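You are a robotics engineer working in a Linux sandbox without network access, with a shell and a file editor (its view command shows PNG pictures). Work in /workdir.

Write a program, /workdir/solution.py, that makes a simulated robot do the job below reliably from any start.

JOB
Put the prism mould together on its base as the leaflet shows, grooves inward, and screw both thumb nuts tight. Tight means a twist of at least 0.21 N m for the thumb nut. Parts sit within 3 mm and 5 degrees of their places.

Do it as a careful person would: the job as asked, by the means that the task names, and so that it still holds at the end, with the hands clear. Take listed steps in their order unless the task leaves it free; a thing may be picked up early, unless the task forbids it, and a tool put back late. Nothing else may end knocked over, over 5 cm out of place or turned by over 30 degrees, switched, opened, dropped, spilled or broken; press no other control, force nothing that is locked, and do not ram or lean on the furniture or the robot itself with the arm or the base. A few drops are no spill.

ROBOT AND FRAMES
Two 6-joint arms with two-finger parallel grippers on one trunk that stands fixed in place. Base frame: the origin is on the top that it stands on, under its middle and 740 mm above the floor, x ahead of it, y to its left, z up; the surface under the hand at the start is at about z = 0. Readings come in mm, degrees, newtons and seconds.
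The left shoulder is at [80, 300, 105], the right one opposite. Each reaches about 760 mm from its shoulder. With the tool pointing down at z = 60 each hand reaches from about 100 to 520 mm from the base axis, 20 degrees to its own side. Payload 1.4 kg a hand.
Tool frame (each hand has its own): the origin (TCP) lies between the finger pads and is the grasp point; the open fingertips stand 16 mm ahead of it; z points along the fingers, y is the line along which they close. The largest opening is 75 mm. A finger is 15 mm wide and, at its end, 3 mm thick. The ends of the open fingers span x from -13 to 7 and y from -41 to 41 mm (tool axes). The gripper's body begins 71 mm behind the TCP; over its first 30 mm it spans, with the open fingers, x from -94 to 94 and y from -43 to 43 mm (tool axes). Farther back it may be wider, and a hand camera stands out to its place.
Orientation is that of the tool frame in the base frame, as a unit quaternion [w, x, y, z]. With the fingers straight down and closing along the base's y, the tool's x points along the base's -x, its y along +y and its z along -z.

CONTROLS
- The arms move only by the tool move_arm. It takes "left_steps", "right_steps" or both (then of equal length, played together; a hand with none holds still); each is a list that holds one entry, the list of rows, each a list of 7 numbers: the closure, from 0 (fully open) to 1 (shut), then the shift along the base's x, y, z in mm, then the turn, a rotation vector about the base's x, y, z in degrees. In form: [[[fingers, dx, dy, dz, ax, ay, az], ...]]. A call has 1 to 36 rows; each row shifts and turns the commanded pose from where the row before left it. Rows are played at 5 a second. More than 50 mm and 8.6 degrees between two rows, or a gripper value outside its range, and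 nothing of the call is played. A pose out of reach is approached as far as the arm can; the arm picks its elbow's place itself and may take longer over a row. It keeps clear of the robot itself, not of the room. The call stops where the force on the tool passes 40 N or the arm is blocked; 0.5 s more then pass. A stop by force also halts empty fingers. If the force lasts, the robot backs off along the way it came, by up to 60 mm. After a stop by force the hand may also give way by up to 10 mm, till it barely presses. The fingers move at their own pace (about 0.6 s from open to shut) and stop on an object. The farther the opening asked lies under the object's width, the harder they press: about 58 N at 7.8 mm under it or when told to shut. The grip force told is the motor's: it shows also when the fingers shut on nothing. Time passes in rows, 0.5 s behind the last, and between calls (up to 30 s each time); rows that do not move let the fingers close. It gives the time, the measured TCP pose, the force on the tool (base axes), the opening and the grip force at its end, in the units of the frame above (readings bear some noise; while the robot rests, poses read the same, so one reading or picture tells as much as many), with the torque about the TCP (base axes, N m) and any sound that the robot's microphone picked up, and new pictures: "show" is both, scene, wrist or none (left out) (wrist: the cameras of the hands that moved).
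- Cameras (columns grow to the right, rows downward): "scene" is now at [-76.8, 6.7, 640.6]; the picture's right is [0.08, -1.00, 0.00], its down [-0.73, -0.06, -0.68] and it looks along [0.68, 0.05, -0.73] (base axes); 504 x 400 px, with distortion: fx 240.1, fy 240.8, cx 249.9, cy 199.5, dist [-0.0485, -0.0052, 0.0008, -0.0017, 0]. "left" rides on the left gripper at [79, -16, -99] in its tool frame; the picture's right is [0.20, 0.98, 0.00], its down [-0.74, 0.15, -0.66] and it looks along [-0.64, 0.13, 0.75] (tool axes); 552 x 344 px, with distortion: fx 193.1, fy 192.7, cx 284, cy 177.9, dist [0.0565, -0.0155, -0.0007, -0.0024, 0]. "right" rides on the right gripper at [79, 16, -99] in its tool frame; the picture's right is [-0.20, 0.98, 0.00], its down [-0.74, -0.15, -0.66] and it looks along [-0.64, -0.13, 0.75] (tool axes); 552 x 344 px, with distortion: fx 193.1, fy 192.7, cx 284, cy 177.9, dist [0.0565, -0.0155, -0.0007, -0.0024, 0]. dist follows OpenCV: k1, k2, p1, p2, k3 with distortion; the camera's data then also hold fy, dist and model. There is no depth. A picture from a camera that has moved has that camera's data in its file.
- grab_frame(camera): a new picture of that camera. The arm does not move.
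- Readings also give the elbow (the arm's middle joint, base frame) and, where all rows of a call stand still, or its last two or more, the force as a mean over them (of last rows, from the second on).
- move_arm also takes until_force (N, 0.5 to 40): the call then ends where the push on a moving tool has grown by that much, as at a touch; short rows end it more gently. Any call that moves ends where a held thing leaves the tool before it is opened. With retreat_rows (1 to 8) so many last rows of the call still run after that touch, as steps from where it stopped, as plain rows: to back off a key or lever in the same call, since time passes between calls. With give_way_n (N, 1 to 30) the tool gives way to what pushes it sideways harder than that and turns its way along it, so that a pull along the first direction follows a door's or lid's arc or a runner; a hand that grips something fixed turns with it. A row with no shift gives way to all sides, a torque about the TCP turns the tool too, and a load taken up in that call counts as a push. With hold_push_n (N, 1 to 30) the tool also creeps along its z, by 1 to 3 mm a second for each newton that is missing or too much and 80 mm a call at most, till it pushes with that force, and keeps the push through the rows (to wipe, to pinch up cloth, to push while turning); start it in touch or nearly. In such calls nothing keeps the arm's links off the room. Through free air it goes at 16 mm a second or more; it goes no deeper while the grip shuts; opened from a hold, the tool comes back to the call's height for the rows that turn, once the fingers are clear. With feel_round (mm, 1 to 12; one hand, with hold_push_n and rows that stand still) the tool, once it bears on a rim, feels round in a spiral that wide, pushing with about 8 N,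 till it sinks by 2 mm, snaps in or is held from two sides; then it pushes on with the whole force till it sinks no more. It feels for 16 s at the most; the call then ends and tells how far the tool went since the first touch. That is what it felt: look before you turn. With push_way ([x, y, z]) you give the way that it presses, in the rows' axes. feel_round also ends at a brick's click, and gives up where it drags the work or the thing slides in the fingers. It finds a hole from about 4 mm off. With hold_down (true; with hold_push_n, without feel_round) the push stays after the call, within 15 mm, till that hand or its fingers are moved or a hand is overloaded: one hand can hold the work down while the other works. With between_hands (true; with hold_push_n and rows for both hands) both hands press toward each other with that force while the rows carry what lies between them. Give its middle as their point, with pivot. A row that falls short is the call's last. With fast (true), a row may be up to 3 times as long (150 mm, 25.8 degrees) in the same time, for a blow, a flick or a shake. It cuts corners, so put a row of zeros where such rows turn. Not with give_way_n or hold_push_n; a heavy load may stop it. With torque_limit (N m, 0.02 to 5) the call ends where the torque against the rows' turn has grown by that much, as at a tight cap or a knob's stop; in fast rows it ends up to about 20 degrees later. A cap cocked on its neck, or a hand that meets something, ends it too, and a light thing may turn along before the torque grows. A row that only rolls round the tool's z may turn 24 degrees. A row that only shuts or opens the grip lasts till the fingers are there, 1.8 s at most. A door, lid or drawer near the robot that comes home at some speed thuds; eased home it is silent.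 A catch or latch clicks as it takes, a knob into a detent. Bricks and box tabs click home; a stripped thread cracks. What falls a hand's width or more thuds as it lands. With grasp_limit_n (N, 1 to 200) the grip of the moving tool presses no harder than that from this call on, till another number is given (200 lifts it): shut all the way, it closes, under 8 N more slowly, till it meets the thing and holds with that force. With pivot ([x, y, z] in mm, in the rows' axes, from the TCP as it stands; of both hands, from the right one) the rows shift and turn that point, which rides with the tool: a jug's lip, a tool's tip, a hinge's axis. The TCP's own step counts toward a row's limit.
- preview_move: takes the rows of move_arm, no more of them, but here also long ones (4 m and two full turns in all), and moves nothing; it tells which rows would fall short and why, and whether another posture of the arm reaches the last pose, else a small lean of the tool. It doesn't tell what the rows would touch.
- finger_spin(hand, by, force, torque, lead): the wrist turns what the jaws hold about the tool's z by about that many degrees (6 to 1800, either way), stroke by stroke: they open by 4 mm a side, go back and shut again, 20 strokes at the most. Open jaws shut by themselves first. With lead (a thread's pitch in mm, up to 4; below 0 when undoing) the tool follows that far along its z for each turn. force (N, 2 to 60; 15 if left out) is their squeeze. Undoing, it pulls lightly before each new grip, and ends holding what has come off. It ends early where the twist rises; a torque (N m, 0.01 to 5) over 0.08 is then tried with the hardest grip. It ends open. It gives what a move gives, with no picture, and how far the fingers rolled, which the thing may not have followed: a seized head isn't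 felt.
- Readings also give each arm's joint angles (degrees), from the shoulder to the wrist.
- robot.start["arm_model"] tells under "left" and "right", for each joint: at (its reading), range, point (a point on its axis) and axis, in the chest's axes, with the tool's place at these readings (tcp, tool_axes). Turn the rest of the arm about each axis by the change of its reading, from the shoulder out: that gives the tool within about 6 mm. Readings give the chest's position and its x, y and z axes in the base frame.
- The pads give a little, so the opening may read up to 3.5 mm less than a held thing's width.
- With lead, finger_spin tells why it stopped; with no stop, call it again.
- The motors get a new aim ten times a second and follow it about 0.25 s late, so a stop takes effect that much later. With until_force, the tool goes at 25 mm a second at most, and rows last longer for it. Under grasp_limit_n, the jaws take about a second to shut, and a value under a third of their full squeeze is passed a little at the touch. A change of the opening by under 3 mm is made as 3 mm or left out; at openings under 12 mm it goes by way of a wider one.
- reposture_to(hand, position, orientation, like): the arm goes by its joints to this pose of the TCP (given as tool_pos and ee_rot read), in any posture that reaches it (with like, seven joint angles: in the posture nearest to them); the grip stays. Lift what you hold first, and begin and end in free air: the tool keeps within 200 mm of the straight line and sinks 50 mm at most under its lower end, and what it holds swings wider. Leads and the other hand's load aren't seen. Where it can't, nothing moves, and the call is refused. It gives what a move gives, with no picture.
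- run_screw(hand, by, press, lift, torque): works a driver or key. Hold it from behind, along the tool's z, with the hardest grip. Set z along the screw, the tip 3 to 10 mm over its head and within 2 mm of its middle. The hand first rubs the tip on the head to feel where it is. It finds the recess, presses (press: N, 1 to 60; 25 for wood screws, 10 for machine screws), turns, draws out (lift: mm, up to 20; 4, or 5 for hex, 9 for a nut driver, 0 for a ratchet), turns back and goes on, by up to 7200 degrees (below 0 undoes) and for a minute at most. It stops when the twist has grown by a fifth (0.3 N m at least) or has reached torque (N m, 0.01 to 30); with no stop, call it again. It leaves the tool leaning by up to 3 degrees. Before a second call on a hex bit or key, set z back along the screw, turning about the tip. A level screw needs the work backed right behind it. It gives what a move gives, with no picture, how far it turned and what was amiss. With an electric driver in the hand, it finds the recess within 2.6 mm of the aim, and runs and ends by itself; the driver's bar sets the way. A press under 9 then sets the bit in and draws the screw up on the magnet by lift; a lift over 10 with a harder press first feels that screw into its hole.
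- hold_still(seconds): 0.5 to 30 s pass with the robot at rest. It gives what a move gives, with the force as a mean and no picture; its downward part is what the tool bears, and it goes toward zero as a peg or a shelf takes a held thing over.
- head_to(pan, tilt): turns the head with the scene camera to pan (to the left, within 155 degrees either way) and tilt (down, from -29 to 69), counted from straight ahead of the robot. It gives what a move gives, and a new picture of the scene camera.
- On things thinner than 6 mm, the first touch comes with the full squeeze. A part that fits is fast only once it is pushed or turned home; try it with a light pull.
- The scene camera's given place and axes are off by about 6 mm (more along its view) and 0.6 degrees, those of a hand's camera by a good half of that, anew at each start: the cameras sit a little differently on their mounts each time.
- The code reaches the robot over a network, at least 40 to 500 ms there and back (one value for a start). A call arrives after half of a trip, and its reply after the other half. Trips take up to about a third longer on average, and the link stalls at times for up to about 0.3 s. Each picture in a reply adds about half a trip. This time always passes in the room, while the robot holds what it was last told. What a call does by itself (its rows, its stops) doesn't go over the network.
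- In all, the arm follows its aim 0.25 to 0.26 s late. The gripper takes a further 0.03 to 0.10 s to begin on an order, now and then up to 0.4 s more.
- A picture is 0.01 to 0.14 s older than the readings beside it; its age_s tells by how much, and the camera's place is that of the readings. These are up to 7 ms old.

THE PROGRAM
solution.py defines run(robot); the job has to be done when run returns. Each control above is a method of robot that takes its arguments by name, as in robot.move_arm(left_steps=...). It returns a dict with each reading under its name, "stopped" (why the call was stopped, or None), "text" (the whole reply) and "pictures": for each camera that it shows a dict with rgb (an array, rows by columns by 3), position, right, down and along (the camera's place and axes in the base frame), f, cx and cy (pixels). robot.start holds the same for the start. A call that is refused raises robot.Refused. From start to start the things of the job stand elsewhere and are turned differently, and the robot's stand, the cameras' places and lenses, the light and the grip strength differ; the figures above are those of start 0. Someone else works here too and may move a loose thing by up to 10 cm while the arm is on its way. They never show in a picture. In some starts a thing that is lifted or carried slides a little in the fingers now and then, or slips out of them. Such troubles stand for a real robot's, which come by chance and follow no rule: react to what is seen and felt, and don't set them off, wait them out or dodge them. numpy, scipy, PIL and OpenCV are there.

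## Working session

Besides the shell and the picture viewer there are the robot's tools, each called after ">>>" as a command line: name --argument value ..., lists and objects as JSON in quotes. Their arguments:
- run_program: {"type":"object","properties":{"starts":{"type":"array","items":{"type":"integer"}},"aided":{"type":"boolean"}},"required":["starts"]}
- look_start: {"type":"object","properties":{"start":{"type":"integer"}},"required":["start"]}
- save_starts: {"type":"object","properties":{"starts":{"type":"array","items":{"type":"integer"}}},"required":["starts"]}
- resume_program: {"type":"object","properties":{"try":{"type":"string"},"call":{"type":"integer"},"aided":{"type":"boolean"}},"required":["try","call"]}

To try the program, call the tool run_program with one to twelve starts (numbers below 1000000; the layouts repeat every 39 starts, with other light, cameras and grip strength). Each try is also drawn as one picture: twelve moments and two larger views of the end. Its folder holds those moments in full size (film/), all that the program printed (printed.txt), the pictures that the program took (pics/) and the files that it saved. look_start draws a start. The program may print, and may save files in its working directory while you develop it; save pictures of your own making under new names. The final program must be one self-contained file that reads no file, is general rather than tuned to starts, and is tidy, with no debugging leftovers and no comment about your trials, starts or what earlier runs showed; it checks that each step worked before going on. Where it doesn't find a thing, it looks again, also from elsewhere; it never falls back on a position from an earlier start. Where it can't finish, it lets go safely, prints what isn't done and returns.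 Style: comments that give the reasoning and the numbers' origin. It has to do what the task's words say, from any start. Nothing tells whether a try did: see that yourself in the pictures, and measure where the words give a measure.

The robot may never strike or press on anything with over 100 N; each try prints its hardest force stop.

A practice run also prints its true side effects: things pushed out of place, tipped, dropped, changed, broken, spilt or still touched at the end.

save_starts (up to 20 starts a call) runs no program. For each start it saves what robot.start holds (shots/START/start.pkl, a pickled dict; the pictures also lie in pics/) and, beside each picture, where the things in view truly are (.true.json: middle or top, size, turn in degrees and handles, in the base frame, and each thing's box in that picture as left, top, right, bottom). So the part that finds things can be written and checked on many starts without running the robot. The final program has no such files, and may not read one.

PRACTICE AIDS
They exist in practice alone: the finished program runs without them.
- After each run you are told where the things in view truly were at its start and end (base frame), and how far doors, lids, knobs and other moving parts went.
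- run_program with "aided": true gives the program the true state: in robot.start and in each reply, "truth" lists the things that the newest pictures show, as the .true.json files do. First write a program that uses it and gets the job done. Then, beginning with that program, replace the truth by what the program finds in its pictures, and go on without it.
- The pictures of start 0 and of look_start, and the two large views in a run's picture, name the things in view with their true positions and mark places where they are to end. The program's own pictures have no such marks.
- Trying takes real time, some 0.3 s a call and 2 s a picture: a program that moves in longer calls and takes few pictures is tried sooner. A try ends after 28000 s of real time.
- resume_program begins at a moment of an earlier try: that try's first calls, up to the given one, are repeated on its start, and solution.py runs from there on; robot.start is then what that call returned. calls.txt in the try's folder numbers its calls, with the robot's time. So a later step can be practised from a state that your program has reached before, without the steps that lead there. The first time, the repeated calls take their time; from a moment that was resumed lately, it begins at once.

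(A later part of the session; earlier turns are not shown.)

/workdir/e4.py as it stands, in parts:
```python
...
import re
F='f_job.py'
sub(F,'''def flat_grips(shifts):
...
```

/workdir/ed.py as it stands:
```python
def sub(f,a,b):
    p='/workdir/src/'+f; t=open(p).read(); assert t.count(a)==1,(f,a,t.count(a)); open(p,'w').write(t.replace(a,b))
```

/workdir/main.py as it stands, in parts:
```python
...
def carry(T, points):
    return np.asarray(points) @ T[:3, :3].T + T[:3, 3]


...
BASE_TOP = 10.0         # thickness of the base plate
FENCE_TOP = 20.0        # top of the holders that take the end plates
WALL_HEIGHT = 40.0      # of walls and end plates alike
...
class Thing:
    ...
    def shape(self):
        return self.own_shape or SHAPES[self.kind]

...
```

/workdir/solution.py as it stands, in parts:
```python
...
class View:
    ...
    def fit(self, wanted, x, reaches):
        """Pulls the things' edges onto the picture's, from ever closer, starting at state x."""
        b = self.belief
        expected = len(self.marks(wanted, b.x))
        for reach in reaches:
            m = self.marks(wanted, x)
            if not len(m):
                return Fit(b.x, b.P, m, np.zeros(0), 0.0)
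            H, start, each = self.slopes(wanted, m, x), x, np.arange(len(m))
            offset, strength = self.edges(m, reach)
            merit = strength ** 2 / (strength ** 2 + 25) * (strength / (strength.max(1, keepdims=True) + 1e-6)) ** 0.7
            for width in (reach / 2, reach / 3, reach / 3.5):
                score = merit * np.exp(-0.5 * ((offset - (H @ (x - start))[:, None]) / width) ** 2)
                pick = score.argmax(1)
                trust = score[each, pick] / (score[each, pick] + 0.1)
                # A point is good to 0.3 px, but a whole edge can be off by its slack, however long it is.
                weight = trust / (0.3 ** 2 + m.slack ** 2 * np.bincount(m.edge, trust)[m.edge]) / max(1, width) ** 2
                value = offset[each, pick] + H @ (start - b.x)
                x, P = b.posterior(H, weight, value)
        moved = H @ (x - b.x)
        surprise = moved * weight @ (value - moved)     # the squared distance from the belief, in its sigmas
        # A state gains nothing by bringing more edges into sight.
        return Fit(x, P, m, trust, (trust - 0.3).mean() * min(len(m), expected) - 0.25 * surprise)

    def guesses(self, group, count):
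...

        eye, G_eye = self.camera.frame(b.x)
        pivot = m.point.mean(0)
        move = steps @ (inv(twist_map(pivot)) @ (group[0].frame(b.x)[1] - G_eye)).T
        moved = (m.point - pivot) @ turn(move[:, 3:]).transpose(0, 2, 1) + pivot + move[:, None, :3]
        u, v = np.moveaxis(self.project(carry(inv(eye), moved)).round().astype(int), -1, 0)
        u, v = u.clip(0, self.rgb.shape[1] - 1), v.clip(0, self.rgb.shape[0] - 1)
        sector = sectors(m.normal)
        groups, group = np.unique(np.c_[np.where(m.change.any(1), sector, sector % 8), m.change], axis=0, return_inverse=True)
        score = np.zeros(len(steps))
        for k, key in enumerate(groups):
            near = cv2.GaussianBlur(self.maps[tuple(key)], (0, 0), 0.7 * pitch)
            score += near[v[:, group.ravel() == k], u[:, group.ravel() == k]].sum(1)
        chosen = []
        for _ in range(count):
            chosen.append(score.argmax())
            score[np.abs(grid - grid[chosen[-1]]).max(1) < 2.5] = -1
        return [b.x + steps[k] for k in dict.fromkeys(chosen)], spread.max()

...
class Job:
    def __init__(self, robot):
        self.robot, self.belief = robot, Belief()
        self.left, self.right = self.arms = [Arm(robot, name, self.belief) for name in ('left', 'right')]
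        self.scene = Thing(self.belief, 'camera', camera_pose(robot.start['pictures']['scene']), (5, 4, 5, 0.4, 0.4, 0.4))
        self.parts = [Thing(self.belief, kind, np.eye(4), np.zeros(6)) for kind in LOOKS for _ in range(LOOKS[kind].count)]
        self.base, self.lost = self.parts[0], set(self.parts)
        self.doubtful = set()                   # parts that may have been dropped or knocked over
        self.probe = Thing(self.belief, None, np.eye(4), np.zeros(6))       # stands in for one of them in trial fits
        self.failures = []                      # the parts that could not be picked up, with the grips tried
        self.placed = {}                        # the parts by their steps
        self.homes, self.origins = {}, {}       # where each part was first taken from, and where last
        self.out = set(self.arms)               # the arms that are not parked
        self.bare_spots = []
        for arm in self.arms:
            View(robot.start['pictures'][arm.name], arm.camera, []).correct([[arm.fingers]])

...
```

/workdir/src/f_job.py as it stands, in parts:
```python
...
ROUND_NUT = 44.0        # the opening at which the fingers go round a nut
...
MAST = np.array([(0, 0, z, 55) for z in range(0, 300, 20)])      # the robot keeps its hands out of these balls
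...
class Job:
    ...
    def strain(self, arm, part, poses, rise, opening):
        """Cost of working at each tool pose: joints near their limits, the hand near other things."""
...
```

```bash
cd /workdir && cat build.sh tidy.py ed.py && python -m pyflakes solution.py; awk 'length>135' solution.py | wc -l; grep -n -i -E "start [0-9]|trial|earlier run|debug|truth|open\(" solution.py
```

```text
cd /workdir/src && cat $(LC_ALL=C ls *.py) > /workdir/main.py
import re
out=[]
for l in open('/workdir/main.py').read().split('\n'):
    s=l.strip()
    if s.startswith('print(') and not re.match(r"print\(f?'(Trouble|Not done|Done)",s):
        if 'TIGHT' in s: out.append(l[:len(l)-len(l.lstrip())]+'self.end_stroke(arm, nut, start)')
        continue
    if s.startswith('self.last =') or s.endswith('# dev'): continue
    out.append(l)
t='\n'.join(out)
t=re.sub(r'\n{4,}','\n\n\n',t)
compile(t,'s','exec')
open('/workdir/solution.py','w').write(t)
def sub(f,a,b):
    p='/workdir/src/'+f; t=open(p).read(); assert t.count(a)==1,(f,a,t.count(a)); open(p,'w').write(t.replace(a,b))
2
1264:        self.probe = Thing(self.belief, None, np.eye(4), np.zeros(6))       # stands in for one of them in trial fits
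python3.13: No module named pyflakes
```

```bash
cd /workdir && cp -r src old/src_v8 && python - <<'E'
from ed import sub
import glob
def anywhere(a,b):
    hits=[f for f in glob.glob('src/*.py') if a in open(f).read()]
    assert len(hits)==1,(a,hits)
    sub(hits[0][4:],a,b)
anywhere("            merit = strength ** 2 /","            clarity = strength ** 2 /")
anywhere("score = merit * np.exp(","score = clarity * np.exp(")
anywhere("""        groups, group = np.unique(np.c_[np.where(m.change.any(1), sector, sector % 8), m.change], axis=0, return_inverse=True)
        score = np.zeros(len(steps))
        for k, key in enumerate(groups):""","""        keys, which = np.unique(np.c_[np.where(m.change.any(1), sector, sector % 8), m.change], axis=0, return_inverse=True)
        score = np.zeros(len(steps))
        for k, key in enumerate(keys):""")
anywhere("score += near[v[:, group.ravel() == k], u[:, group.ravel() == k]].sum(1)","score += near[v[:, which.ravel() == k], u[:, which.ravel() == k]].sum(1)")
anywhere("# stands in for one of them in trial fits","# stands in for one of them while it is sought")
E
python - <<'E'
p='/workdir/tidy.py'; t=open(p).read()
t=t.replace("compile(t,'s','exec')","t=re.sub(r'\\n+(# -{60})',r'\\n\\n\\n\\1',t)\ncompile(t,'s','exec')")
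open(p,'w').write(t)
E
sh build.sh; python tidy.py; awk 'length>132 {print FILENAME": "FNR": "$0}' solution.py; grep -n -B3 '^# ------' solution.py | head -60
python - <<'E'
import ast,re,collections
t=open('/workdir/solution.py').read()
tree=ast.parse(t)
names=collections.Counter(re.findall(r'[A-Za-z_]\w*',t))
defs=[n.name for n in ast.walk(tree) if isinstance(n,(ast.FunctionDef,ast.ClassDef))]
defs+=[x.id for n in tree.body if isinstance(n,ast.Assign) for tg in n.targets for x in ast.walk(tg) if isinstance(x,ast.Name)]
defs+=[n.attr for n in ast.walk(tree) if isinstance(n,ast.Attribute) and isinstance(n.ctx,ast.Store)]
print('used once:',[d for d in set(defs) if names[d]<2])
# locals stored but never loaded
for f in ast.walk(tree):
    if isinstance(f,ast.FunctionDef):
        st={n.id for n in ast.walk(f) if isinstance(n,ast.Name) and isinstance(n.ctx,ast.Store)}
        ld={n.id for n in ast.walk(f) if isinstance(n,ast.Name) and isinstance(n.ctx,ast.Load)}
        args={a.arg for a in f.args.args}-{'self'}
        u=(st|args)-ld-{'_'}
        if u: print(f.name,u)
E
```

```text
solution.py: 1212:     'plate': Handling(7.2, 12, 9, bar_grips({-17: 0, 45: 4}, (0, -5, 5, 10, 15, 20), yaws=(0, 180)), [0], FENCE_TOP - BASE_TOP, (95, 0, 0)),
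solution.py: 1214:     'wall': Handling(5.2, 10, 9, bar_grips({20: 0, 10: 0.5, 30: 0.5, 0: 1.5}, (5, 0, 10, 15, 20, 25, 30)), [0, 180], WALL_HEIGHT, (83, 0, 0)),
solution.py: 1443:         balls = np.vstack([MAST] + [np.c_[carry(thing.pose, thing.shape.point), np.abs(thing.shape.radius)][::2] for thing in others])
solution.py: 1833:             return sum(self.strain(arm, ring, poses, 55, ROUND_NUT + 16).min() for arm in self.arms) - room / 4 + abs(spot[1, 3]) / 50
24-    """A step has not worked; the message says what was seen or felt."""
25-
26-
27:# ---------------------------------------------------------------------------- rigid motions
--
79-FINGERS_DOWN = pose(rotation=np.diag([-1.0, 1.0, -1.0]))
80-
81-
82:# ---------------------------------------------------------------------------- the parts' shapes
--
336-    return pieces
337-
338-
339:# ---------------------------------------------------------------------------- the filter
--
424-        b.x, b.P = b.posterior(np.eye(len(b.x))[self.slot], np.power(sigmas, -2.0), step_between(self.local, local))
425-
426-
427:# ---------------------------------------------------------------------------- matching edges
--
698-        return found
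699-
700-
701:# ---------------------------------------------------------------------------- finding parts
--
824-            yield upright(self.X[k], y), room[k]
825-
826-
827:# ---------------------------------------------------------------------------- the arms
--
1148-    return u - 0.5 * np.sin(2 * np.pi * u) / (2 * np.pi)
1149-
1150-
1151:# ---------------------------------------------------------------------------- ways to hold a part
--
1253-    return pose(T[:3, 3] - 100 * T[:3, 2], turn(90 * np.cross(T[:3, 2], (0, 0, -1))) @ T[:3, :3])
1254-
1255-
1256:# ---------------------------------------------------------------------------- the job
used once: ['__len__', '__missing__']
insert {'attempt'}
```

```bash
cd /workdir && python - <<'E'
from ed import sub
sub('f_job.py',"""(0, -5, 5, 10, 15, 20), yaws=(0, 180)), [0], FENCE_TOP - BASE_TOP, (95, 0, 0)),""","""(0, -5, 5, 10, 15, 20), yaws=(0, 180)),
                      [0], FENCE_TOP - BASE_TOP, (95, 0, 0)),""")
sub('f_job.py',"""(5, 0, 10, 15, 20, 25, 30)), [0, 180], WALL_HEIGHT, (83, 0, 0)),""","""(5, 0, 10, 15, 20, 25, 30)),
                     [0, 180], WALL_HEIGHT, (83, 0, 0)),""")
sub('f_job.py',"""        balls = np.vstack([MAST] + [np.c_[carry(thing.pose, thing.shape.point), np.abs(thing.shape.radius)][::2] for thing in others])
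""","""        edges = [np.c_[carry(thing.pose, thing.shape.point), np.abs(thing.shape.radius)][::2] for thing in others]
        balls = np.vstack([MAST, *edges])
""")
sub('f_job.py',"""            return sum(self.strain(arm, ring, poses, 55, ROUND_NUT + 16).min() for arm in self.arms) - room / 4 + abs(spot[1, 3]) / 50
""","""            strain = sum(self.strain(arm, ring, poses, 55, ROUND_NUT + 16).min() for arm in self.arms)
            return strain - room / 4 + abs(spot[1, 3]) / 50
""")
E
grep -n "attempt" src/f_job.py
```

```text
480:        for attempt in range(4):
811:        for attempt in range(8):
813:                if attempt or self.base in self.lost:
819:        raise Trouble('eight attempts have failed')
```

```bash
cd /workdir && sed -n 478,495p src/f_job.py
```

```text
        self.see(arm, jolts)
        arm.move(self.over(arm, goal(), how.entry + 7), speed=40)
        for attempt in range(4):
            for _ in range(4):
                self.see(arm, jolts)
                print('  align', step_between(lifted(goal(), how.entry), part.pose), 'short', arm.last[1])
                if self.line_up(arm, goal(), how.entry) < 3:
                    break
            if self.enter(arm, goal, jolts):
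                break
            arm.move(self.over(arm, goal(), how.entry + 8), speed=40, free=False)
            arm.relax()
        else:
            raise Trouble(f'the {part.kind} does not go in')
        for _ in range(4):
            if self.lower(arm, goal()):
                break
            # It has caught on an edge or slid in the fingers; lifted a little, it can centre itself again.
```

```bash
cd /workdir && sed -i '480s/for attempt in/for _ in/' src/f_job.py && sh build.sh && python tidy.py && python -c "import solution; print('ok')" && grep -n "print(" solution.py && grep -n "^import\|^from" solution.py && cp solution.py old/solution_final1.py && md5sum solution.py
```

```text
ok
1949:                print('Trouble:', trouble)
1971:            print('Not done:', '; '.join(name for name, _ in steps))
1977:                print('Trouble:', trouble)
8:import itertools
9:from collections import namedtuple
10:from functools import partial
12:import cv2
13:import numpy as np
14:from scipy.optimize import linear_sum_assignment
15:from scipy.spatial import ConvexHull
16:from scipy.spatial.transform import Rotation
e82ca4e7f9d1bf6fc4383cbb1ea812f4  solution.py
```

>>> run_program --starts '[87,88,89,90,91,92,93,94,95,100,104,136]' --aided false

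```text
start 87: the program ran to its end; ended at 1720 s after 755 calls; force stops 0; side effects: none; picture: runs/034_start87/film.png
truly, at the start (base frame, mm): prism mould base middle [268.0, 83.0, 51.0], turned -95.0 degrees; mould wall middle [240.0, 376.0, 24.0], turned -90.0 degrees; mould wall middle [290.0, 384.0, 24.0], turned -90.0 degrees; mould wall middle [340.0, 376.0, 24.0], turned -90.0 degrees; mould wall middle [390.0, 384.0, 24.0], turned -90.0 degrees; grooved end plate middle [190.0, 380.0, 24.0], turned 0.0 degrees; grooved end plate middle [188.0, -230.0, 24.0], turned 0.0 degrees; filling hopper middle [348.0, -230.0, 18.0], turned -90.0 degrees; spacer collar middle [227.0, -112.0, 16.0], turned 35.0 degrees; spacer collar middle [233.0, -195.0, 16.0], turned -90.0 degrees; thumb nut middle [233.0, -265.0, 12.0], turned -90.0 degrees; thumb nut middle [233.0, -330.0, 12.0], turned -90.0 degrees; hopper tray middle [295.0, -230.0, 6.0], turned -90.0 degrees; wall tray middle [295.0, 380.0, 6.0], turned -90.0 degrees; prism mould leaflet middle [555.0, 90.0, 133.0], turned -90.0 degrees; platform scale tare button middle [790.0, -343.0, -5.0], slid to -0.0 (shut 0.0, open 2.0)
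truly, at the end (base frame, mm): prism mould base middle [268.0, 83.0, 51.0], turned -95.0 degrees; mould wall middle [293.0, 81.0, 30.0], turned 85.0 degrees; mould wall middle [243.0, 86.0, 30.0], turned 85.0 degrees; mould wall middle [343.0, 77.0, 30.0], turned 85.0 degrees; mould wall middle [193.0, 91.0, 30.0], turned 85.0 degrees; grooved end plate middle [275.0, 169.0, 30.0], turned 85.0 degrees; grooved end plate middle [260.0, -2.0, 30.0], turned -95.0 degrees; filling hopper middle [267.0, 83.0, 64.0], turned -95.0 degrees; spacer collar middle [256.0, -35.0, 70.0], turned -21.0 degrees; spacer collar middle [278.0, 201.0, 70.0], turned -1.0 degrees; thumb nut middle [257.0, -34.0, 90.0], turned -138.0 degrees; thumb nut middle [279.0, 201.0, 90.0], turned 8.0 degrees; wall tray middle [295.0, 380.0, 6.0], turned -90.0 degrees; hopper tray middle [295.0, -230.0, 6.0], turned -90.0 degrees; chest of test sheets this monday drawer middle [325.0, -716.0, 24.0], slid to 0.0 (shut 0.0, open 260.0); delivery note middle [390.0, -715.0, 122.0], its own corners [[277.0, -654.0, 122.0], [295.0, -801.0, 122.0], [503.0, -776.0, 122.0], [485.0, -629.0, 122.0]], 100% lying open
truly, parts that move: platform scale tare button slides from 0 (shut) to 2 (open) mm: -0 at the start, -0 to -0 on the way, -0 at the end; chest of test sheets this monday drawer slides from 0 (shut) to 260 (open) mm: 0 at the start, 0 to 0 on the way, 0 at the end; chest of test sheets this tuesday drawer slides from 0 (shut) to 260 (open) mm: 0 at the start, 0 to 0 on the way, 0 at the end

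start 88: the program ran to its end; ended at 1548 s after 665 calls; force stops 0; side effects: none; picture: runs/034_start88/film.png
truly, at the start (base frame, mm): prism mould base middle [277.0, 86.0, 51.0], turned -97.0 degrees; mould wall middle [240.0, 376.0, 24.0], turned -90.0 degrees; mould wall middle [290.0, 384.0, 24.0], turned -90.0 degrees; mould wall middle [340.0, 376.0, 24.0], turned -90.0 degrees; mould wall middle [390.0, 384.0, 24.0], turned -90.0 degrees; grooved end plate middle [190.0, 380.0, 24.0], turned 0.0 degrees; grooved end plate middle [188.0, -230.0, 24.0], turned 0.0 degrees; filling hopper middle [348.0, -230.0, 18.0], turned -90.0 degrees; spacer collar middle [234.0, -116.0, 16.0], turned 134.0 degrees; spacer collar middle [233.0, -195.0, 16.0], turned -90.0 degrees; thumb nut middle [233.0, -265.0, 12.0], turned -90.0 degrees; thumb nut middle [233.0, -330.0, 12.0], turned -90.0 degrees; hopper tray middle [295.0, -230.0, 6.0], turned -90.0 degrees; wall tray middle [295.0, 380.0, 6.0], turned -90.0 degrees; prism mould leaflet middle [555.0, 90.0, 133.0], turned -90.0 degrees; platform scale tare button middle [790.0, -343.0, -5.0], slid to -0.0 (shut 0.0, open 2.0)
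truly, at the end (base frame, mm): prism mould base middle [277.0, 86.0, 51.0], turned -97.0 degrees; mould wall middle [301.0, 83.0, 30.0], turned 83.0 degrees; mould wall middle [252.0, 89.0, 30.0], turned 83.0 degrees; mould wall middle [351.0, 77.0, 30.0], turned 83.0 degrees; mould wall middle [202.0, 96.0, 30.0], turned 83.0 degrees; grooved end plate middle [287.0, 171.0, 30.0], turned 83.0 degrees; grooved end plate middle [266.0, 0.0, 30.0], turned -97.0 degrees; filling hopper middle [277.0, 86.0, 64.0], turned -97.0 degrees; spacer collar middle [261.0, -31.0, 70.0], turned -103.0 degrees; spacer collar middle [291.0, 203.0, 70.0], turned 20.0 degrees; thumb nut middle [262.0, -31.0, 90.0], turned 38.0 degrees; thumb nut middle [291.0, 203.0, 90.0], turned 18.0 degrees; wall tray middle [295.0, 380.0, 6.0], turned -90.0 degrees; hopper tray middle [295.0, -230.0, 6.0], turned -90.0 degrees; chest of test sheets this monday drawer middle [325.0, -716.0, 24.0], slid to 0.0 (shut 0.0, open 260.0); chest of test sheets this tuesday drawer middle [325.0, -716.0, -101.0], slid to 0.0 (shut 0.0, open 260.0)
truly, parts that move: platform scale tare button slides from 0 (shut) to 2 (open) mm: -0 at the start, -0 to -0 on the way, -0 at the end; chest of test sheets this tuesday drawer slides from 0 (shut) to 260 (open) mm: 0 at the start, 0 to 0 on the way, 0 at the end; chest of test sheets this monday drawer slides from 0 (shut) to 260 (open) mm: 0 at the start, 0 to 0 on the way, 0 at the end

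start 89: the program ran to its end; ended at 1792 s after 850 calls; force stops 0; side effects: none; picture: runs/034_start89/film.png
truly, at the start (base frame, mm): prism mould base middle [309.0, 38.0, 51.0], turned -87.0 degrees; mould wall middle [290.0, 326.0, 24.0], turned -90.0 degrees; mould wall middle [340.0, 334.0, 24.0], turned -90.0 degrees; mould wall middle [390.0, 326.0, 24.0], turned -90.0 degrees; mould wall middle [440.0, 334.0, 24.0], turned -90.0 degrees; grooved end plate middle [240.0, 330.0, 24.0], turned 0.0 degrees; grooved end plate middle [238.0, -280.0, 24.0], turned 0.0 degrees; filling hopper middle [398.0, -280.0, 18.0], turned -90.0 degrees; spacer collar middle [283.0, -180.0, 16.0], turned -90.0 degrees; spacer collar middle [283.0, -245.0, 16.0], turned -90.0 degrees; thumb nut middle [283.0, -315.0, 12.0], turned -90.0 degrees; thumb nut middle [283.0, -380.0, 12.0], turned -90.0 degrees; wall tray middle [345.0, 330.0, 6.0], turned -90.0 degrees; hopper tray middle [345.0, -280.0, 6.0], turned -90.0 degrees; prism mould leaflet middle [605.0, 40.0, 133.0], turned -90.0 degrees
truly, at the end (base frame, mm): prism mould base middle [309.0, 38.0, 51.0], turned -87.0 degrees; mould wall middle [290.0, 326.0, 24.0], turned -90.0 degrees; mould wall middle [340.0, 334.0, 24.0], turned -90.0 degrees; mould wall middle [387.0, 314.0, 24.0], turned -89.0 degrees; mould wall middle [440.0, 334.0, 24.0], turned -90.0 degrees; grooved end plate middle [302.0, 122.0, 35.0], turned 93.0 degrees; grooved end plate middle [307.0, -48.0, 35.0], turned -88.0 degrees; filling hopper middle [398.0, -280.0, 18.0], turned -90.0 degrees; spacer collar middle [283.0, -180.0, 16.0], turned -90.0 degrees; spacer collar middle [283.0, -245.0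, 16.0], turned -90.0 degrees; thumb nut middle [283.0, -315.0, 12.0], turned -90.0 degrees; thumb nut middle [283.0, -380.0, 12.0], turned -90.0 degrees; wall tray middle [345.0, 330.0, 6.0], turned -90.0 degrees; hopper tray middle [345.0, -280.0, 6.0], turned -90.0 degrees; chest of test sheets this monday drawer middle [375.0, -766.0, 24.0], slid to 0.0 (shut 0.0, open 260.0); delivery note middle [440.0, -765.0, 122.0], its own corners [[327.0, -704.0, 122.0], [345.0, -851.0, 122.0], [553.0, -826.0, 122.0], [535.0, -679.0, 122.0]], 100% lying open
truly, parts that move: chest of test sheets this monday drawer slides from 0 (shut) to 260 (open) mm: 0 at the start, 0 to 0 on the way, 0 at the end
Trouble: the wall does not go down to its seat
Trouble: the wall does not go down to its seat
Trouble: the wall does not go down to its seat
Trouble: the wall does not go down to its seat
Trouble: the wall does not go down to its seat
Trouble: the wall does not go in
Trouble: the wall does not go in
Trouble: the wall does not go in
Not done: put the wall at 75.0 in its place; put the wall at 25.0 in its place; put the wall at -25.0 in its place; put the wall at -75.0 in its place; put the hopper at 0 in its place; put the collar at -1 in its place; put the collar at 1 in its place; put the nut at -1 in its place; screw the nut at -1 down; put the nut at 1 in its place; screw the nut at 1 down; tighten both nuts

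start 90: the program ran to its end; ended at 1435 s after 672 calls; force stops 0; side effects: none; picture: runs/034_start90/film.png
truly, at the start (base frame, mm): prism mould base middle [279.0, 81.0, 51.0], turned -89.0 degrees; mould wall middle [240.0, 376.0, 24.0], turned -90.0 degrees; mould wall middle [290.0, 384.0, 24.0], turned -90.0 degrees; mould wall middle [340.0, 376.0, 24.0], turned -90.0 degrees; mould wall middle [405.0, 405.0, 24.0], turned -95.0 degrees; grooved end plate middle [190.0, 380.0, 24.0], turned 0.0 degrees; grooved end plate middle [188.0, -230.0, 24.0], turned 0.0 degrees; filling hopper middle [348.0, -230.0, 18.0], turned -90.0 degrees; spacer collar middle [233.0, -130.0, 16.0], turned -90.0 degrees; spacer collar middle [233.0, -195.0, 16.0], turned -90.0 degrees; thumb nut middle [233.0, -265.0, 12.0], turned -90.0 degrees; thumb nut middle [233.0, -330.0, 12.0], turned -90.0 degrees; hopper tray middle [295.0, -230.0, 6.0], turned -90.0 degrees; wall tray middle [295.0, 380.0, 6.0], turned -90.0 degrees; prism mould leaflet middle [555.0, 90.0, 133.0], turned -90.0 degrees; platform scale tare button middle [790.0, -343.0, -5.0], slid to -0.0 (shut 0.0, open 2.0)
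truly, at the end (base frame, mm): prism mould base middle [279.0, 81.0, 51.0], turned -89.0 degrees; mould wall middle [304.0, 82.0, 30.0], turned 91.0 degrees; mould wall middle [253.0, 81.0, 30.0], turned 91.0 degrees; mould wall middle [354.0, 83.0, 30.0], turned 91.0 degrees; mould wall middle [203.0, 80.0, 30.0], turned 91.0 degrees; grooved end plate middle [277.0, 167.0, 30.0], turned 91.0 degrees; grooved end plate middle [281.0, -5.0, 30.0], turned -89.0 degrees; filling hopper middle [280.0, 82.0, 64.0], turned -89.0 degrees; spacer collar middle [281.0, -38.0, 70.0], turned -118.0 degrees; spacer collar middle [276.0, 199.0, 70.0], turned -42.0 degrees; thumb nut middle [282.0, -37.0, 90.0], turned 0.0 degrees; thumb nut middle [276.0, 199.0, 90.0], turned 11.0 degrees; wall tray middle [295.0, 380.0, 6.0], turned -90.0 degrees; hopper tray middle [295.0, -230.0, 6.0], turned -90.0 degrees; chest of test sheets this monday drawer middle [325.0, -716.0, 24.0], slid to 0.0 (shut 0.0, open 260.0); delivery note middle [390.0, -715.0, 122.0], its own corners [[277.0, -654.0, 122.0], [295.0, -801.0, 122.0], [503.0, -776.0, 122.0], [485.0, -629.0, 122.0]], 100% lying open
truly, parts that move: platform scale tare button slides from 0 (shut) to 2 (open) mm: -0 at the start, -0 to -0 on the way, -0 at the end; chest of test sheets this monday drawer slides from 0 (shut) to 260 (open) mm: 0 at the start, 0 to 0 on the way, 0 at the end; chest of test sheets this tuesday drawer slides from 0 (shut) to 260 (open) mm: 0 at the start, 0 to 0 on the way, 0 at the end

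start 91: the program ran to its end; ended at 1558 s after 722 calls; force stops 0; side effects: none; picture: runs/034_start91/film.png
truly, at the start (base frame, mm): prism mould base middle [312.0, 48.0, 51.0], turned -88.0 degrees; mould wall middle [290.0, 326.0, 24.0], turned -90.0 degrees; mould wall middle [340.0, 334.0, 24.0], turned -90.0 degrees; mould wall middle [390.0, 326.0, 24.0], turned -90.0 degrees; mould wall middle [435.0, 314.0, 24.0], turned -94.0 degrees; grooved end plate middle [240.0, 330.0, 24.0], turned 0.0 degrees; grooved end plate middle [238.0, -280.0, 24.0], turned 0.0 degrees; filling hopper middle [398.0, -280.0, 18.0], turned -90.0 degrees; spacer collar middle [283.0, -180.0, 16.0], turned -90.0 degrees; spacer collar middle [283.0, -245.0, 16.0], turned -90.0 degrees; thumb nut middle [283.0, -315.0, 12.0], turned -90.0 degrees; thumb nut middle [283.0, -380.0, 12.0], turned -90.0 degrees; hopper tray middle [345.0, -280.0, 6.0], turned -90.0 degrees; wall tray middle [345.0, 330.0, 6.0], turned -90.0 degrees; prism mould leaflet middle [605.0, 27.0, 133.0], turned -89.0 degrees
truly, at the end (base frame, mm): prism mould base middle [312.0, 48.0, 51.0], turned -88.0 degrees; mould wall middle [336.0, 50.0, 30.0], turned 92.0 degrees; mould wall middle [286.0, 48.0, 30.0], turned 92.0 degrees; mould wall middle [236.0, 45.0, 30.0], turned 92.0 degrees; mould wall middle [386.0, 52.0, 30.0], turned 92.0 degrees; grooved end plate middle [308.0, 134.0, 30.0], turned 92.0 degrees; grooved end plate middle [315.0, -38.0, 30.0], turned -88.0 degrees; filling hopper middle [312.0, 49.0, 64.0], turned -88.0 degrees; spacer collar middle [316.0, -70.0, 70.0], turned -69.0 degrees; spacer collar middle [307.0, 166.0, 70.0], turned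 13.0 degrees; thumb nut middle [316.0, -70.0, 90.0], turned -158.0 degrees; thumb nut middle [307.0, 166.0, 90.0], turned -19.0 degrees; wall tray middle [345.0, 330.0, 6.0], turned -90.0 degrees; hopper tray middle [345.0, -280.0, 6.0], turned -90.0 degrees; delivery note middle [440.0, -765.0, 122.0], its own corners [[327.0, -704.0, 122.0], [345.0, -851.0, 122.0], [553.0, -826.0, 122.0], [535.0, -679.0, 122.0]], 100% lying open; chest of test sheets this tuesday drawer middle [375.0, -766.0, -101.0], slid to 0.0 (shut 0.0, open 260.0)
truly, parts that move: chest of test sheets this monday drawer slides from 0 (shut) to 260 (open) mm: 0 at the start, 0 to 0 on the way, 0 at the end; chest of test sheets this tuesday drawer slides from 0 (shut) to 260 (open) mm: 0 at the start, 0 to 0 on the way, 0 at the end
Trouble: the collar is not where it was expected

start 92: the program ran to its end; ended at 1907 s after 766 calls; force stops 0; side effects: none; picture: runs/034_start92/film.png
truly, at the start (base frame, mm): prism mould base middle [323.0, 77.0, 51.0], turned -93.0 degrees; mould wall middle [290.0, 376.0, 24.0], turned -90.0 degrees; mould wall middle [340.0, 384.0, 24.0], turned -90.0 degrees; mould wall middle [390.0, 376.0, 24.0], turned -90.0 degrees; mould wall middle [440.0, 384.0, 24.0], turned -90.0 degrees; grooved end plate middle [240.0, 380.0, 24.0], turned 0.0 degrees; grooved end plate middle [238.0, -230.0, 24.0], turned 0.0 degrees; filling hopper middle [398.0, -230.0, 18.0], turned -90.0 degrees; spacer collar middle [283.0, -130.0, 16.0], turned -90.0 degrees; spacer collar middle [283.0, -195.0, 16.0], turned -90.0 degrees; thumb nut middle [283.0, -265.0, 12.0], turned -90.0 degrees; thumb nut middle [283.0, -330.0, 12.0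], turned -90.0 degrees; hopper tray middle [345.0, -230.0, 6.0], turned -90.0 degrees; wall tray middle [345.0, 380.0, 6.0], turned -90.0 degrees; prism mould leaflet middle [605.0, 90.0, 133.0], turned -90.0 degrees; delivery note middle [440.0, -715.0, 122.0], its own corners [[327.0, -654.0, 122.0], [345.0, -801.0, 122.0], [553.0, -776.0, 122.0], [535.0, -629.0, 122.0]], 100% lying open
truly, at the end (base frame, mm): prism mould base middle [323.0, 77.0, 51.0], turned -93.0 degrees; mould wall middle [348.0, 77.0, 30.0], turned 87.0 degrees; mould wall middle [298.0, 79.0, 30.0], turned 87.0 degrees; mould wall middle [398.0, 73.0, 30.0], turned 87.0 degrees; mould wall middle [248.0, 82.0, 30.0], turned 87.0 degrees; grooved end plate middle [328.0, 163.0, 30.0], turned 87.0 degrees; grooved end plate middle [318.0, -9.0, 30.0], turned -93.0 degrees; filling hopper middle [322.0, 78.0, 64.0], turned -94.0 degrees; spacer collar middle [315.0, -40.0, 70.0], turned 6.0 degrees; spacer collar middle [329.0, 195.0, 70.0], turned 1.0 degrees; thumb nut middle [316.0, -41.0, 90.0], turned 18.0 degrees; thumb nut middle [329.0, 195.0, 90.0], turned -5.0 degrees; wall tray middle [345.0, 380.0, 6.0], turned -90.0 degrees; hopper tray middle [345.0, -230.0, 6.0], turned -90.0 degrees; chest of test sheets this monday drawer middle [375.0, -716.0, 24.0], slid to 0.0 (shut 0.0, open 260.0); chest of test sheets this tuesday drawer middle [375.0, -716.0, -101.0], slid to 0.0 (shut 0.0, open 260.0)
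truly, parts that move: chest of test sheets this monday drawer slides from 0 (shut) to 260 (open) mm: 0 at the start, 0 to 0 on the way, 0 at the end; chest of test sheets this tuesday drawer slides from 0 (shut) to 260 (open) mm: 0 at the start, 0 to 0 on the way, 0 at the end

start 93: the program ran to its end; ended at 1856 s after 907 calls; force stops 0; side effects: none; picture: runs/034_start93/film.png
truly, at the start (base frame, mm): prism mould base middle [347.0, 81.0, 51.0], turned -85.0 degrees; mould wall middle [290.0, 376.0, 24.0], turned -90.0 degrees; mould wall middle [340.0, 384.0, 24.0], turned -90.0 degrees; mould wall middle [390.0, 376.0, 24.0], turned -90.0 degrees; mould wall middle [440.0, 384.0, 24.0], turned -90.0 degrees; grooved end plate middle [240.0, 380.0, 24.0], turned 0.0 degrees; grooved end plate middle [238.0, -230.0, 24.0], turned 0.0 degrees; filling hopper middle [398.0, -230.0, 18.0], turned -90.0 degrees; spacer collar middle [283.0, -130.0, 16.0], turned -90.0 degrees; spacer collar middle [283.0, -195.0, 16.0], turned -90.0 degrees; thumb nut middle [283.0, -265.0, 12.0], turned -90.0 degrees; thumb nut middle [283.0, -330.0, 12.0], turned -90.0 degrees; hopper tray middle [345.0, -230.0, 6.0], turned -90.0 degrees; wall tray middle [345.0, 380.0, 6.0], turned -90.0 degrees; prism mould leaflet middle [605.0, 90.0, 133.0], turned -90.0 degrees; delivery note middle [440.0, -715.0, 122.0], its own corners [[327.0, -654.0, 122.0], [345.0, -801.0, 122.0], [553.0, -776.0, 122.0], [535.0, -629.0, 122.0]], 100% lying open
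truly, at the end (base frame, mm): prism mould base middle [347.0, 81.0, 51.0], turned -85.0 degrees; mould wall middle [322.0, 79.0, 30.0], turned 95.0 degrees; mould wall middle [371.0, 83.0, 30.0], turned 95.0 degrees; mould wall middle [421.0, 88.0, 30.0], turned 95.0 degrees; mould wall middle [272.0, 75.0, 30.0], turned 95.0 degrees; grooved end plate middle [339.0, 167.0, 30.0], turned 95.0 degrees; grooved end plate middle [354.0, -5.0, 30.0], turned -85.0 degrees; filling hopper middle [347.0, 80.0, 64.0], turned -85.0 degrees; spacer collar middle [357.0, -37.0, 70.0], turned -92.0 degrees; spacer collar middle [336.0, 199.0, 70.0], turned -2.0 degrees; thumb nut middle [357.0, -37.0, 90.0], turned -175.0 degrees; thumb nut middle [336.0, 198.0, 90.0], turned -42.0 degrees; wall tray middle [345.0, 380.0, 6.0], turned -90.0 degrees; hopper tray middle [345.0, -230.0, 6.0], turned -90.0 degrees; chest of test sheets this monday drawer middle [375.0, -716.0, 24.0], slid to 0.0 (shut 0.0, open 260.0); delivery note middle [440.0, -715.0, 122.0], its own corners [[327.0, -654.0, 122.0], [345.0, -801.0, 122.0], [553.0, -776.0, 122.0], [535.0, -629.0, 122.0]], 100% lying open
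truly, parts that move: chest of test sheets this monday drawer slides from 0 (shut) to 260 (open) mm: 0 at the start, 0 to 0 on the way, 0 at the end; chest of test sheets this tuesday drawer slides from 0 (shut) to 260 (open) mm: 0 at the start, 0 to 0 on the way, 0 at the end
Trouble: the collar is not where it was expected

start 94: the program ran to its end; ended at 1523 s after 712 calls; force stops 0; side effects: none; picture: runs/034_start94/film.png
truly, at the start (base frame, mm): prism mould base middle [311.0, 37.0, 51.0], turned -96.0 degrees; mould wall middle [290.0, 326.0, 24.0], turned -90.0 degrees; mould wall middle [340.0, 334.0, 24.0], turned -90.0 degrees; mould wall middle [390.0, 326.0, 24.0], turned -90.0 degrees; mould wall middle [440.0, 334.0, 24.0], turned -90.0 degrees; grooved end plate middle [240.0, 330.0, 24.0], turned 0.0 degrees; grooved end plate middle [238.0, -280.0, 24.0], turned 0.0 degrees; filling hopper middle [398.0, -280.0, 18.0], turned -90.0 degrees; spacer collar middle [283.0, -180.0, 16.0], turned -90.0 degrees; spacer collar middle [283.0, -245.0, 16.0], turned -90.0 degrees; thumb nut middle [283.0, -315.0, 12.0], turned -90.0 degrees; thumb nut middle [283.0, -380.0, 12.0], turned -90.0 degrees; wall tray middle [345.0, 330.0, 6.0], turned -90.0 degrees; hopper tray middle [345.0, -280.0, 6.0], turned -90.0 degrees; prism mould leaflet middle [605.0, 40.0, 133.0], turned -90.0 degrees
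truly, at the end (base frame, mm): prism mould base middle [311.0, 37.0, 51.0], turned -96.0 degrees; mould wall middle [336.0, 34.0, 30.0], turned 84.0 degrees; mould wall middle [286.0, 40.0, 30.0], turned 84.0 degrees; mould wall middle [385.0, 29.0, 30.0], turned 84.0 degrees; mould wall middle [236.0, 46.0, 30.0], turned 84.0 degrees; grooved end plate middle [320.0, 123.0, 30.0], turned 84.0 degrees; grooved end plate middle [302.0, -49.0, 30.0], turned -96.0 degrees; filling hopper middle [311.0, 38.0, 64.0], turned -96.0 degrees; spacer collar middle [298.0, -81.0, 70.0], turned -71.0 degrees; spacer collar middle [323.0, 154.0, 70.0], turned 9.0 degrees; thumb nut middle [299.0, -80.0, 90.0], turned -167.0 degrees; thumb nut middle [323.0, 154.0, 90.0], turned -42.0 degrees; wall tray middle [345.0, 330.0, 6.0], turned -90.0 degrees; hopper tray middle [345.0, -280.0, 6.0], turned -90.0 degrees; delivery note middle [440.0, -765.0, 122.0], its own corners [[327.0, -704.0, 122.0], [345.0, -851.0, 122.0], [553.0, -826.0, 122.0], [535.0, -679.0, 122.0]], 100% lying open; chest of test sheets this tuesday drawer middle [375.0, -766.0, -101.0], slid to 0.0 (shut 0.0, open 260.0)
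truly, parts that move: chest of test sheets this monday drawer slides from 0 (shut) to 260 (open) mm: 0 at the start, 0 to 0 on the way, 0 at the end; chest of test sheets this tuesday drawer slides from 0 (shut) to 260 (open) mm: 0 at the start, 0 to 0 on the way, 0 at the end

start 95: the program ran to its end; ended at 1544 s after 699 calls; force stops 0; side effects: none; picture: runs/034_start95/film.png
truly, at the start (base frame, mm): prism mould base middle [315.0, 79.0, 51.0], turned -89.0 degrees; mould wall middle [240.0, 376.0, 24.0], turned -90.0 degrees; mould wall middle [290.0, 384.0, 24.0], turned -90.0 degrees; mould wall middle [340.0, 376.0, 24.0], turned -90.0 degrees; mould wall middle [390.0, 384.0, 24.0], turned -90.0 degrees; grooved end plate middle [190.0, 380.0, 24.0], turned 0.0 degrees; grooved end plate middle [188.0, -230.0, 24.0], turned 0.0 degrees; filling hopper middle [348.0, -230.0, 18.0], turned -90.0 degrees; spacer collar middle [233.0, -130.0, 16.0], turned -90.0 degrees; spacer collar middle [233.0, -195.0, 16.0], turned -90.0 degrees; thumb nut middle [233.0, -265.0, 12.0], turned -90.0 degrees; thumb nut middle [233.0, -330.0, 12.0], turned -90.0 degrees; hopper tray middle [295.0, -230.0, 6.0], turned -90.0 degrees; wall tray middle [295.0, 380.0, 6.0], turned -90.0 degrees; prism mould leaflet middle [550.0, 91.0, 133.0], turned -91.0 degrees; platform scale tare button middle [790.0, -343.0, -5.0], slid to -0.0 (shut 0.0, open 2.0)
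truly, at the end (base frame, mm): prism mould base middle [315.0, 79.0, 51.0], turned -89.0 degrees; mould wall middle [289.0, 79.0, 30.0], turned 91.0 degrees; mould wall middle [240.0, 78.0, 30.0], turned 91.0 degrees; mould wall middle [390.0, 80.0, 30.0], turned 90.0 degrees; mould wall middle [340.0, 80.0, 30.0], turned 91.0 degrees; grooved end plate middle [314.0, 165.0, 30.0], turned 91.0 degrees; grooved end plate middle [316.0, -7.0, 30.0], turned -89.0 degrees; filling hopper middle [315.0, 79.0, 64.0], turned -90.0 degrees; spacer collar middle [316.0, -39.0, 70.0], turned -91.0 degrees; spacer collar middle [313.0, 197.0, 70.0], turned -73.0 degrees; thumb nut middle [316.0, -39.0, 90.0], turned 58.0 degrees; thumb nut middle [313.0, 197.0, 90.0], turned -67.0 degrees; wall tray middle [295.0, 380.0, 6.0], turned -90.0 degrees; hopper tray middle [295.0, -230.0, 6.0], turned -90.0 degrees; chest of test sheets this monday drawer middle [325.0, -716.0, 24.0], slid to 0.0 (shut 0.0, open 260.0); chest of test sheets this tuesday drawer middle [325.0, -716.0, -101.0], slid to 0.0 (shut 0.0, open 260.0)
truly, parts that move: platform scale tare button slides from 0 (shut) to 2 (open) mm: -0 at the start, -0 to -0 on the way, -0 at the end; chest of test sheets this tuesday drawer slides from 0 (shut) to 260 (open) mm: 0 at the start, 0 to 0 on the way, 0 at the end; chest of test sheets this monday drawer slides from 0 (shut) to 260 (open) mm: 0 at the start, 0 to 0 on the way, 0 at the end

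start 100: the program ran to its end; ended at 1565 s after 695 calls; force stops 0; side effects: none; picture: runs/034_start100/film.png
truly, at the start (base frame, mm): prism mould base middle [264.0, 89.0, 51.0], turned -97.0 degrees; mould wall middle [240.0, 376.0, 24.0], turned -90.0 degrees; mould wall middle [290.0, 384.0, 24.0], turned -90.0 degrees; mould wall middle [340.0, 376.0, 24.0], turned -90.0 degrees; mould wall middle [390.0, 384.0, 24.0], turned -90.0 degrees; grooved end plate middle [190.0, 380.0, 24.0], turned 0.0 degrees; grooved end plate middle [188.0, -230.0, 24.0], turned 0.0 degrees; filling hopper middle [348.0, -230.0, 18.0], turned -90.0 degrees; spacer collar middle [233.0, -130.0, 16.0], turned -90.0 degrees; spacer collar middle [233.0, -195.0, 16.0], turned -90.0 degrees; thumb nut middle [233.0, -265.0, 12.0], turned -90.0 degrees; thumb nut middle [233.0, -330.0, 12.0], turned -90.0 degrees; hopper tray middle [295.0, -230.0, 6.0], turned -90.0 degrees; wall tray middle [295.0, 380.0, 6.0], turned -90.0 degrees; prism mould leaflet middle [551.0, 128.0, 133.0], turned -90.0 degrees; platform scale tare button middle [790.0, -343.0, -5.0], slid to -0.0 (shut 0.0, open 2.0)
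truly, at the end (base frame, mm): prism mould base middle [264.0, 89.0, 51.0], turned -97.0 degrees; mould wall middle [289.0, 86.0, 30.0], turned 83.0 degrees; mould wall middle [239.0, 92.0, 30.0], turned 83.0 degrees; mould wall middle [339.0, 80.0, 30.0], turned 83.0 degrees; mould wall middle [190.0, 98.0, 30.0], turned 83.0 degrees; grooved end plate middle [274.0, 174.0, 30.0], turned 83.0 degrees; grooved end plate middle [254.0, 3.0, 30.0], turned -97.0 degrees; filling hopper middle [264.0, 90.0, 64.0], turned -97.0 degrees; spacer collar middle [249.0, -29.0, 70.0], turned -179.0 degrees; spacer collar middle [278.0, 206.0, 70.0], turned 2.0 degrees; thumb nut middle [250.0, -28.0, 90.0], turned -159.0 degrees; thumb nut middle [279.0, 206.0, 90.0], turned 3.0 degrees; wall tray middle [295.0, 380.0, 6.0], turned -90.0 degrees; hopper tray middle [295.0, -230.0, 6.0], turned -90.0 degrees; chest of test sheets this monday drawer middle [325.0, -716.0, 24.0], slid to 0.0 (shut 0.0, open 260.0); delivery note middle [390.0, -715.0, 122.0], its own corners [[277.0, -654.0, 122.0], [295.0, -801.0, 122.0], [503.0, -776.0, 122.0], [485.0, -629.0, 122.0]], 100% lying open
truly, parts that move: platform scale tare button slides from 0 (shut) to 2 (open) mm: -0 at the start, -0 to -0 on the way, -0 at the end; chest of test sheets this monday drawer slides from 0 (shut) to 260 (open) mm: 0 at the start, 0 to 0 on the way, 0 at the end; chest of test sheets this tuesday drawer slides from 0 (shut) to 260 (open) mm: 0 at the start, 0 to 0 on the way, 0 at the end

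start 104: the program ran to its end; ended at 1460 s after 663 calls; force stops 0; side effects: none; picture: runs/034_start104/film.png
truly, at the start (base frame, mm): prism mould base middle [271.0, 80.0, 51.0], turned -95.0 degrees; mould wall middle [240.0, 376.0, 24.0], turned -90.0 degrees; mould wall middle [290.0, 384.0, 24.0], turned -90.0 degrees; mould wall middle [340.0, 376.0, 24.0], turned -90.0 degrees; mould wall middle [389.0, 413.0, 24.0], turned -106.0 degrees; grooved end plate middle [190.0, 380.0, 24.0], turned 0.0 degrees; grooved end plate middle [188.0, -230.0, 24.0], turned 0.0 degrees; filling hopper middle [348.0, -230.0, 18.0], turned -90.0 degrees; spacer collar middle [233.0, -130.0, 16.0], turned -90.0 degrees; spacer collar middle [233.0, -195.0, 16.0], turned -90.0 degrees; thumb nut middle [233.0, -265.0, 12.0], turned -90.0 degrees; thumb nut middle [233.0, -330.0, 12.0], turned -90.0 degrees; hopper tray middle [295.0, -230.0, 6.0], turned -90.0 degrees; wall tray middle [295.0, 380.0, 6.0], turned -90.0 degrees; prism mould leaflet middle [555.0, 90.0, 133.0], turned -90.0 degrees; platform scale tare button middle [790.0, -343.0, -5.0], slid to -0.0 (shut 0.0, open 2.0)
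truly, at the end (base frame, mm): prism mould base middle [271.0, 80.0, 51.0], turned -95.0 degrees; mould wall middle [296.0, 78.0, 30.0], turned 86.0 degrees; mould wall middle [246.0, 82.0, 30.0], turned 86.0 degrees; mould wall middle [346.0, 74.0, 30.0], turned -94.0 degrees; mould wall middle [196.0, 86.0, 30.0], turned 86.0 degrees; grooved end plate middle [278.0, 166.0, 30.0], turned 85.0 degrees; grooved end plate middle [264.0, -6.0, 30.0], turned -95.0 degrees; filling hopper middle [271.0, 79.0, 64.0], turned -95.0 degrees; spacer collar middle [261.0, -38.0, 70.0], turned -26.0 degrees; spacer collar middle [280.0, 198.0, 70.0], turned 14.0 degrees; thumb nut middle [262.0, -38.0, 90.0], turned -11.0 degrees; thumb nut middle [281.0, 197.0, 90.0], turned 33.0 degrees; wall tray middle [295.0, 380.0, 6.0], turned -90.0 degrees; hopper tray middle [295.0, -230.0, 6.0], turned -90.0 degrees; chest of test sheets this monday drawer middle [325.0, -716.0, 24.0], slid to 0.0 (shut 0.0, open 260.0); delivery note middle [390.0, -715.0, 122.0], its own corners [[277.0, -654.0, 122.0], [295.0, -801.0, 122.0], [503.0, -776.0, 122.0], [485.0, -629.0, 122.0]], 100% lying open
truly, parts that move: platform scale tare button slides from 0 (shut) to 2 (open) mm: -0 at the start, -0 to -0 on the way, -0 at the end; chest of test sheets this monday drawer slides from 0 (shut) to 260 (open) mm: 0 at the start, 0 to 0 on the way, 0 at the end; chest of test sheets this tuesday drawer slides from 0 (shut) to 260 (open) mm: 0 at the start, 0 to 0 on the way, 0 at the end

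start 136: the program ran to its end; ended at 2138 s after 941 calls; force stops 0; side effects: none; picture: runs/034_start136/film.png
truly, at the start (base frame, mm): prism mould base middle [324.0, 52.0, 51.0], turned -90.0 degrees; mould wall middle [290.0, 326.0, 24.0], turned -90.0 degrees; mould wall middle [340.0, 334.0, 24.0], turned -90.0 degrees; mould wall middle [390.0, 326.0, 24.0], turned -90.0 degrees; mould wall middle [448.0, 301.0, 24.0], turned -86.0 degrees; grooved end plate middle [240.0, 330.0, 24.0], turned 0.0 degrees; grooved end plate middle [238.0, -280.0, 24.0], turned 0.0 degrees; filling hopper middle [398.0, -280.0, 18.0], turned -90.0 degrees; spacer collar middle [283.0, -180.0, 16.0], turned -90.0 degrees; spacer collar middle [283.0, -245.0, 16.0], turned -90.0 degrees; thumb nut middle [283.0, -380.0, 12.0], turned -90.0 degrees; wall tray middle [345.0, 330.0, 6.0], turned -90.0 degrees; hopper tray middle [345.0, -280.0, 6.0], turned -90.0 degrees; prism mould leaflet middle [603.0, 81.0, 133.0], turned -91.0 degrees
truly, at the end (base frame, mm): prism mould base middle [324.0, 52.0, 51.0], turned -90.0 degrees; mould wall middle [299.0, 52.0, 30.0], turned 90.0 degrees; mould wall middle [248.0, 53.0, 30.0], turned 90.0 degrees; mould wall middle [349.0, 52.0, 30.0], turned 90.0 degrees; mould wall middle [398.0, 52.0, 30.0], turned -90.0 degrees; grooved end plate middle [324.0, 138.0, 30.0], turned 90.0 degrees; grooved end plate middle [323.0, -34.0, 30.0], turned -91.0 degrees; filling hopper middle [324.0, 52.0, 64.0], turned -91.0 degrees; spacer collar middle [323.0, -67.0, 70.0], turned -69.0 degrees; spacer collar middle [325.0, 170.0, 70.0], turned -61.0 degrees; thumb nut middle [325.0, 170.0, 90.0], turned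 83.0 degrees; thumb nut middle [323.0, -66.0, 90.0], turned 64.0 degrees; wall tray middle [345.0, 330.0, 6.0], turned -90.0 degrees; hopper tray middle [345.0, -280.0, 6.0], turned -90.0 degrees; delivery note middle [440.0, -765.0, 122.0], its own corners [[327.0, -704.0, 122.0], [345.0, -851.0, 122.0], [553.0, -826.0, 122.0], [535.0, -679.0, 122.0]], 100% lying open; chest of test sheets this tuesday drawer middle [375.0, -766.0, -101.0], slid to 0.0 (shut 0.0, open 260.0)
truly, parts that move: chest of test sheets this monday drawer slides from 0 (shut) to 260 (open) mm: 0 at the start, 0 to 0 on the way, 0 at the end; chest of test sheets this tuesday drawer slides from 0 (shut) to 260 (open) mm: 0 at the start, 0 to 0 on the way, 0 at the end
Trouble: stopped in row 6 (left hand): the held thing left the tool; the commanded pose is now the measured one
Trouble: the hopper does not go down to its seat
Trouble: stopped in row 10 (right hand): the held thing left the tool; the commanded pose is now the measured one
Trouble: the fingers closed to 7 mm on the nut
Trouble: the fingers closed to 7 mm on the nut
```

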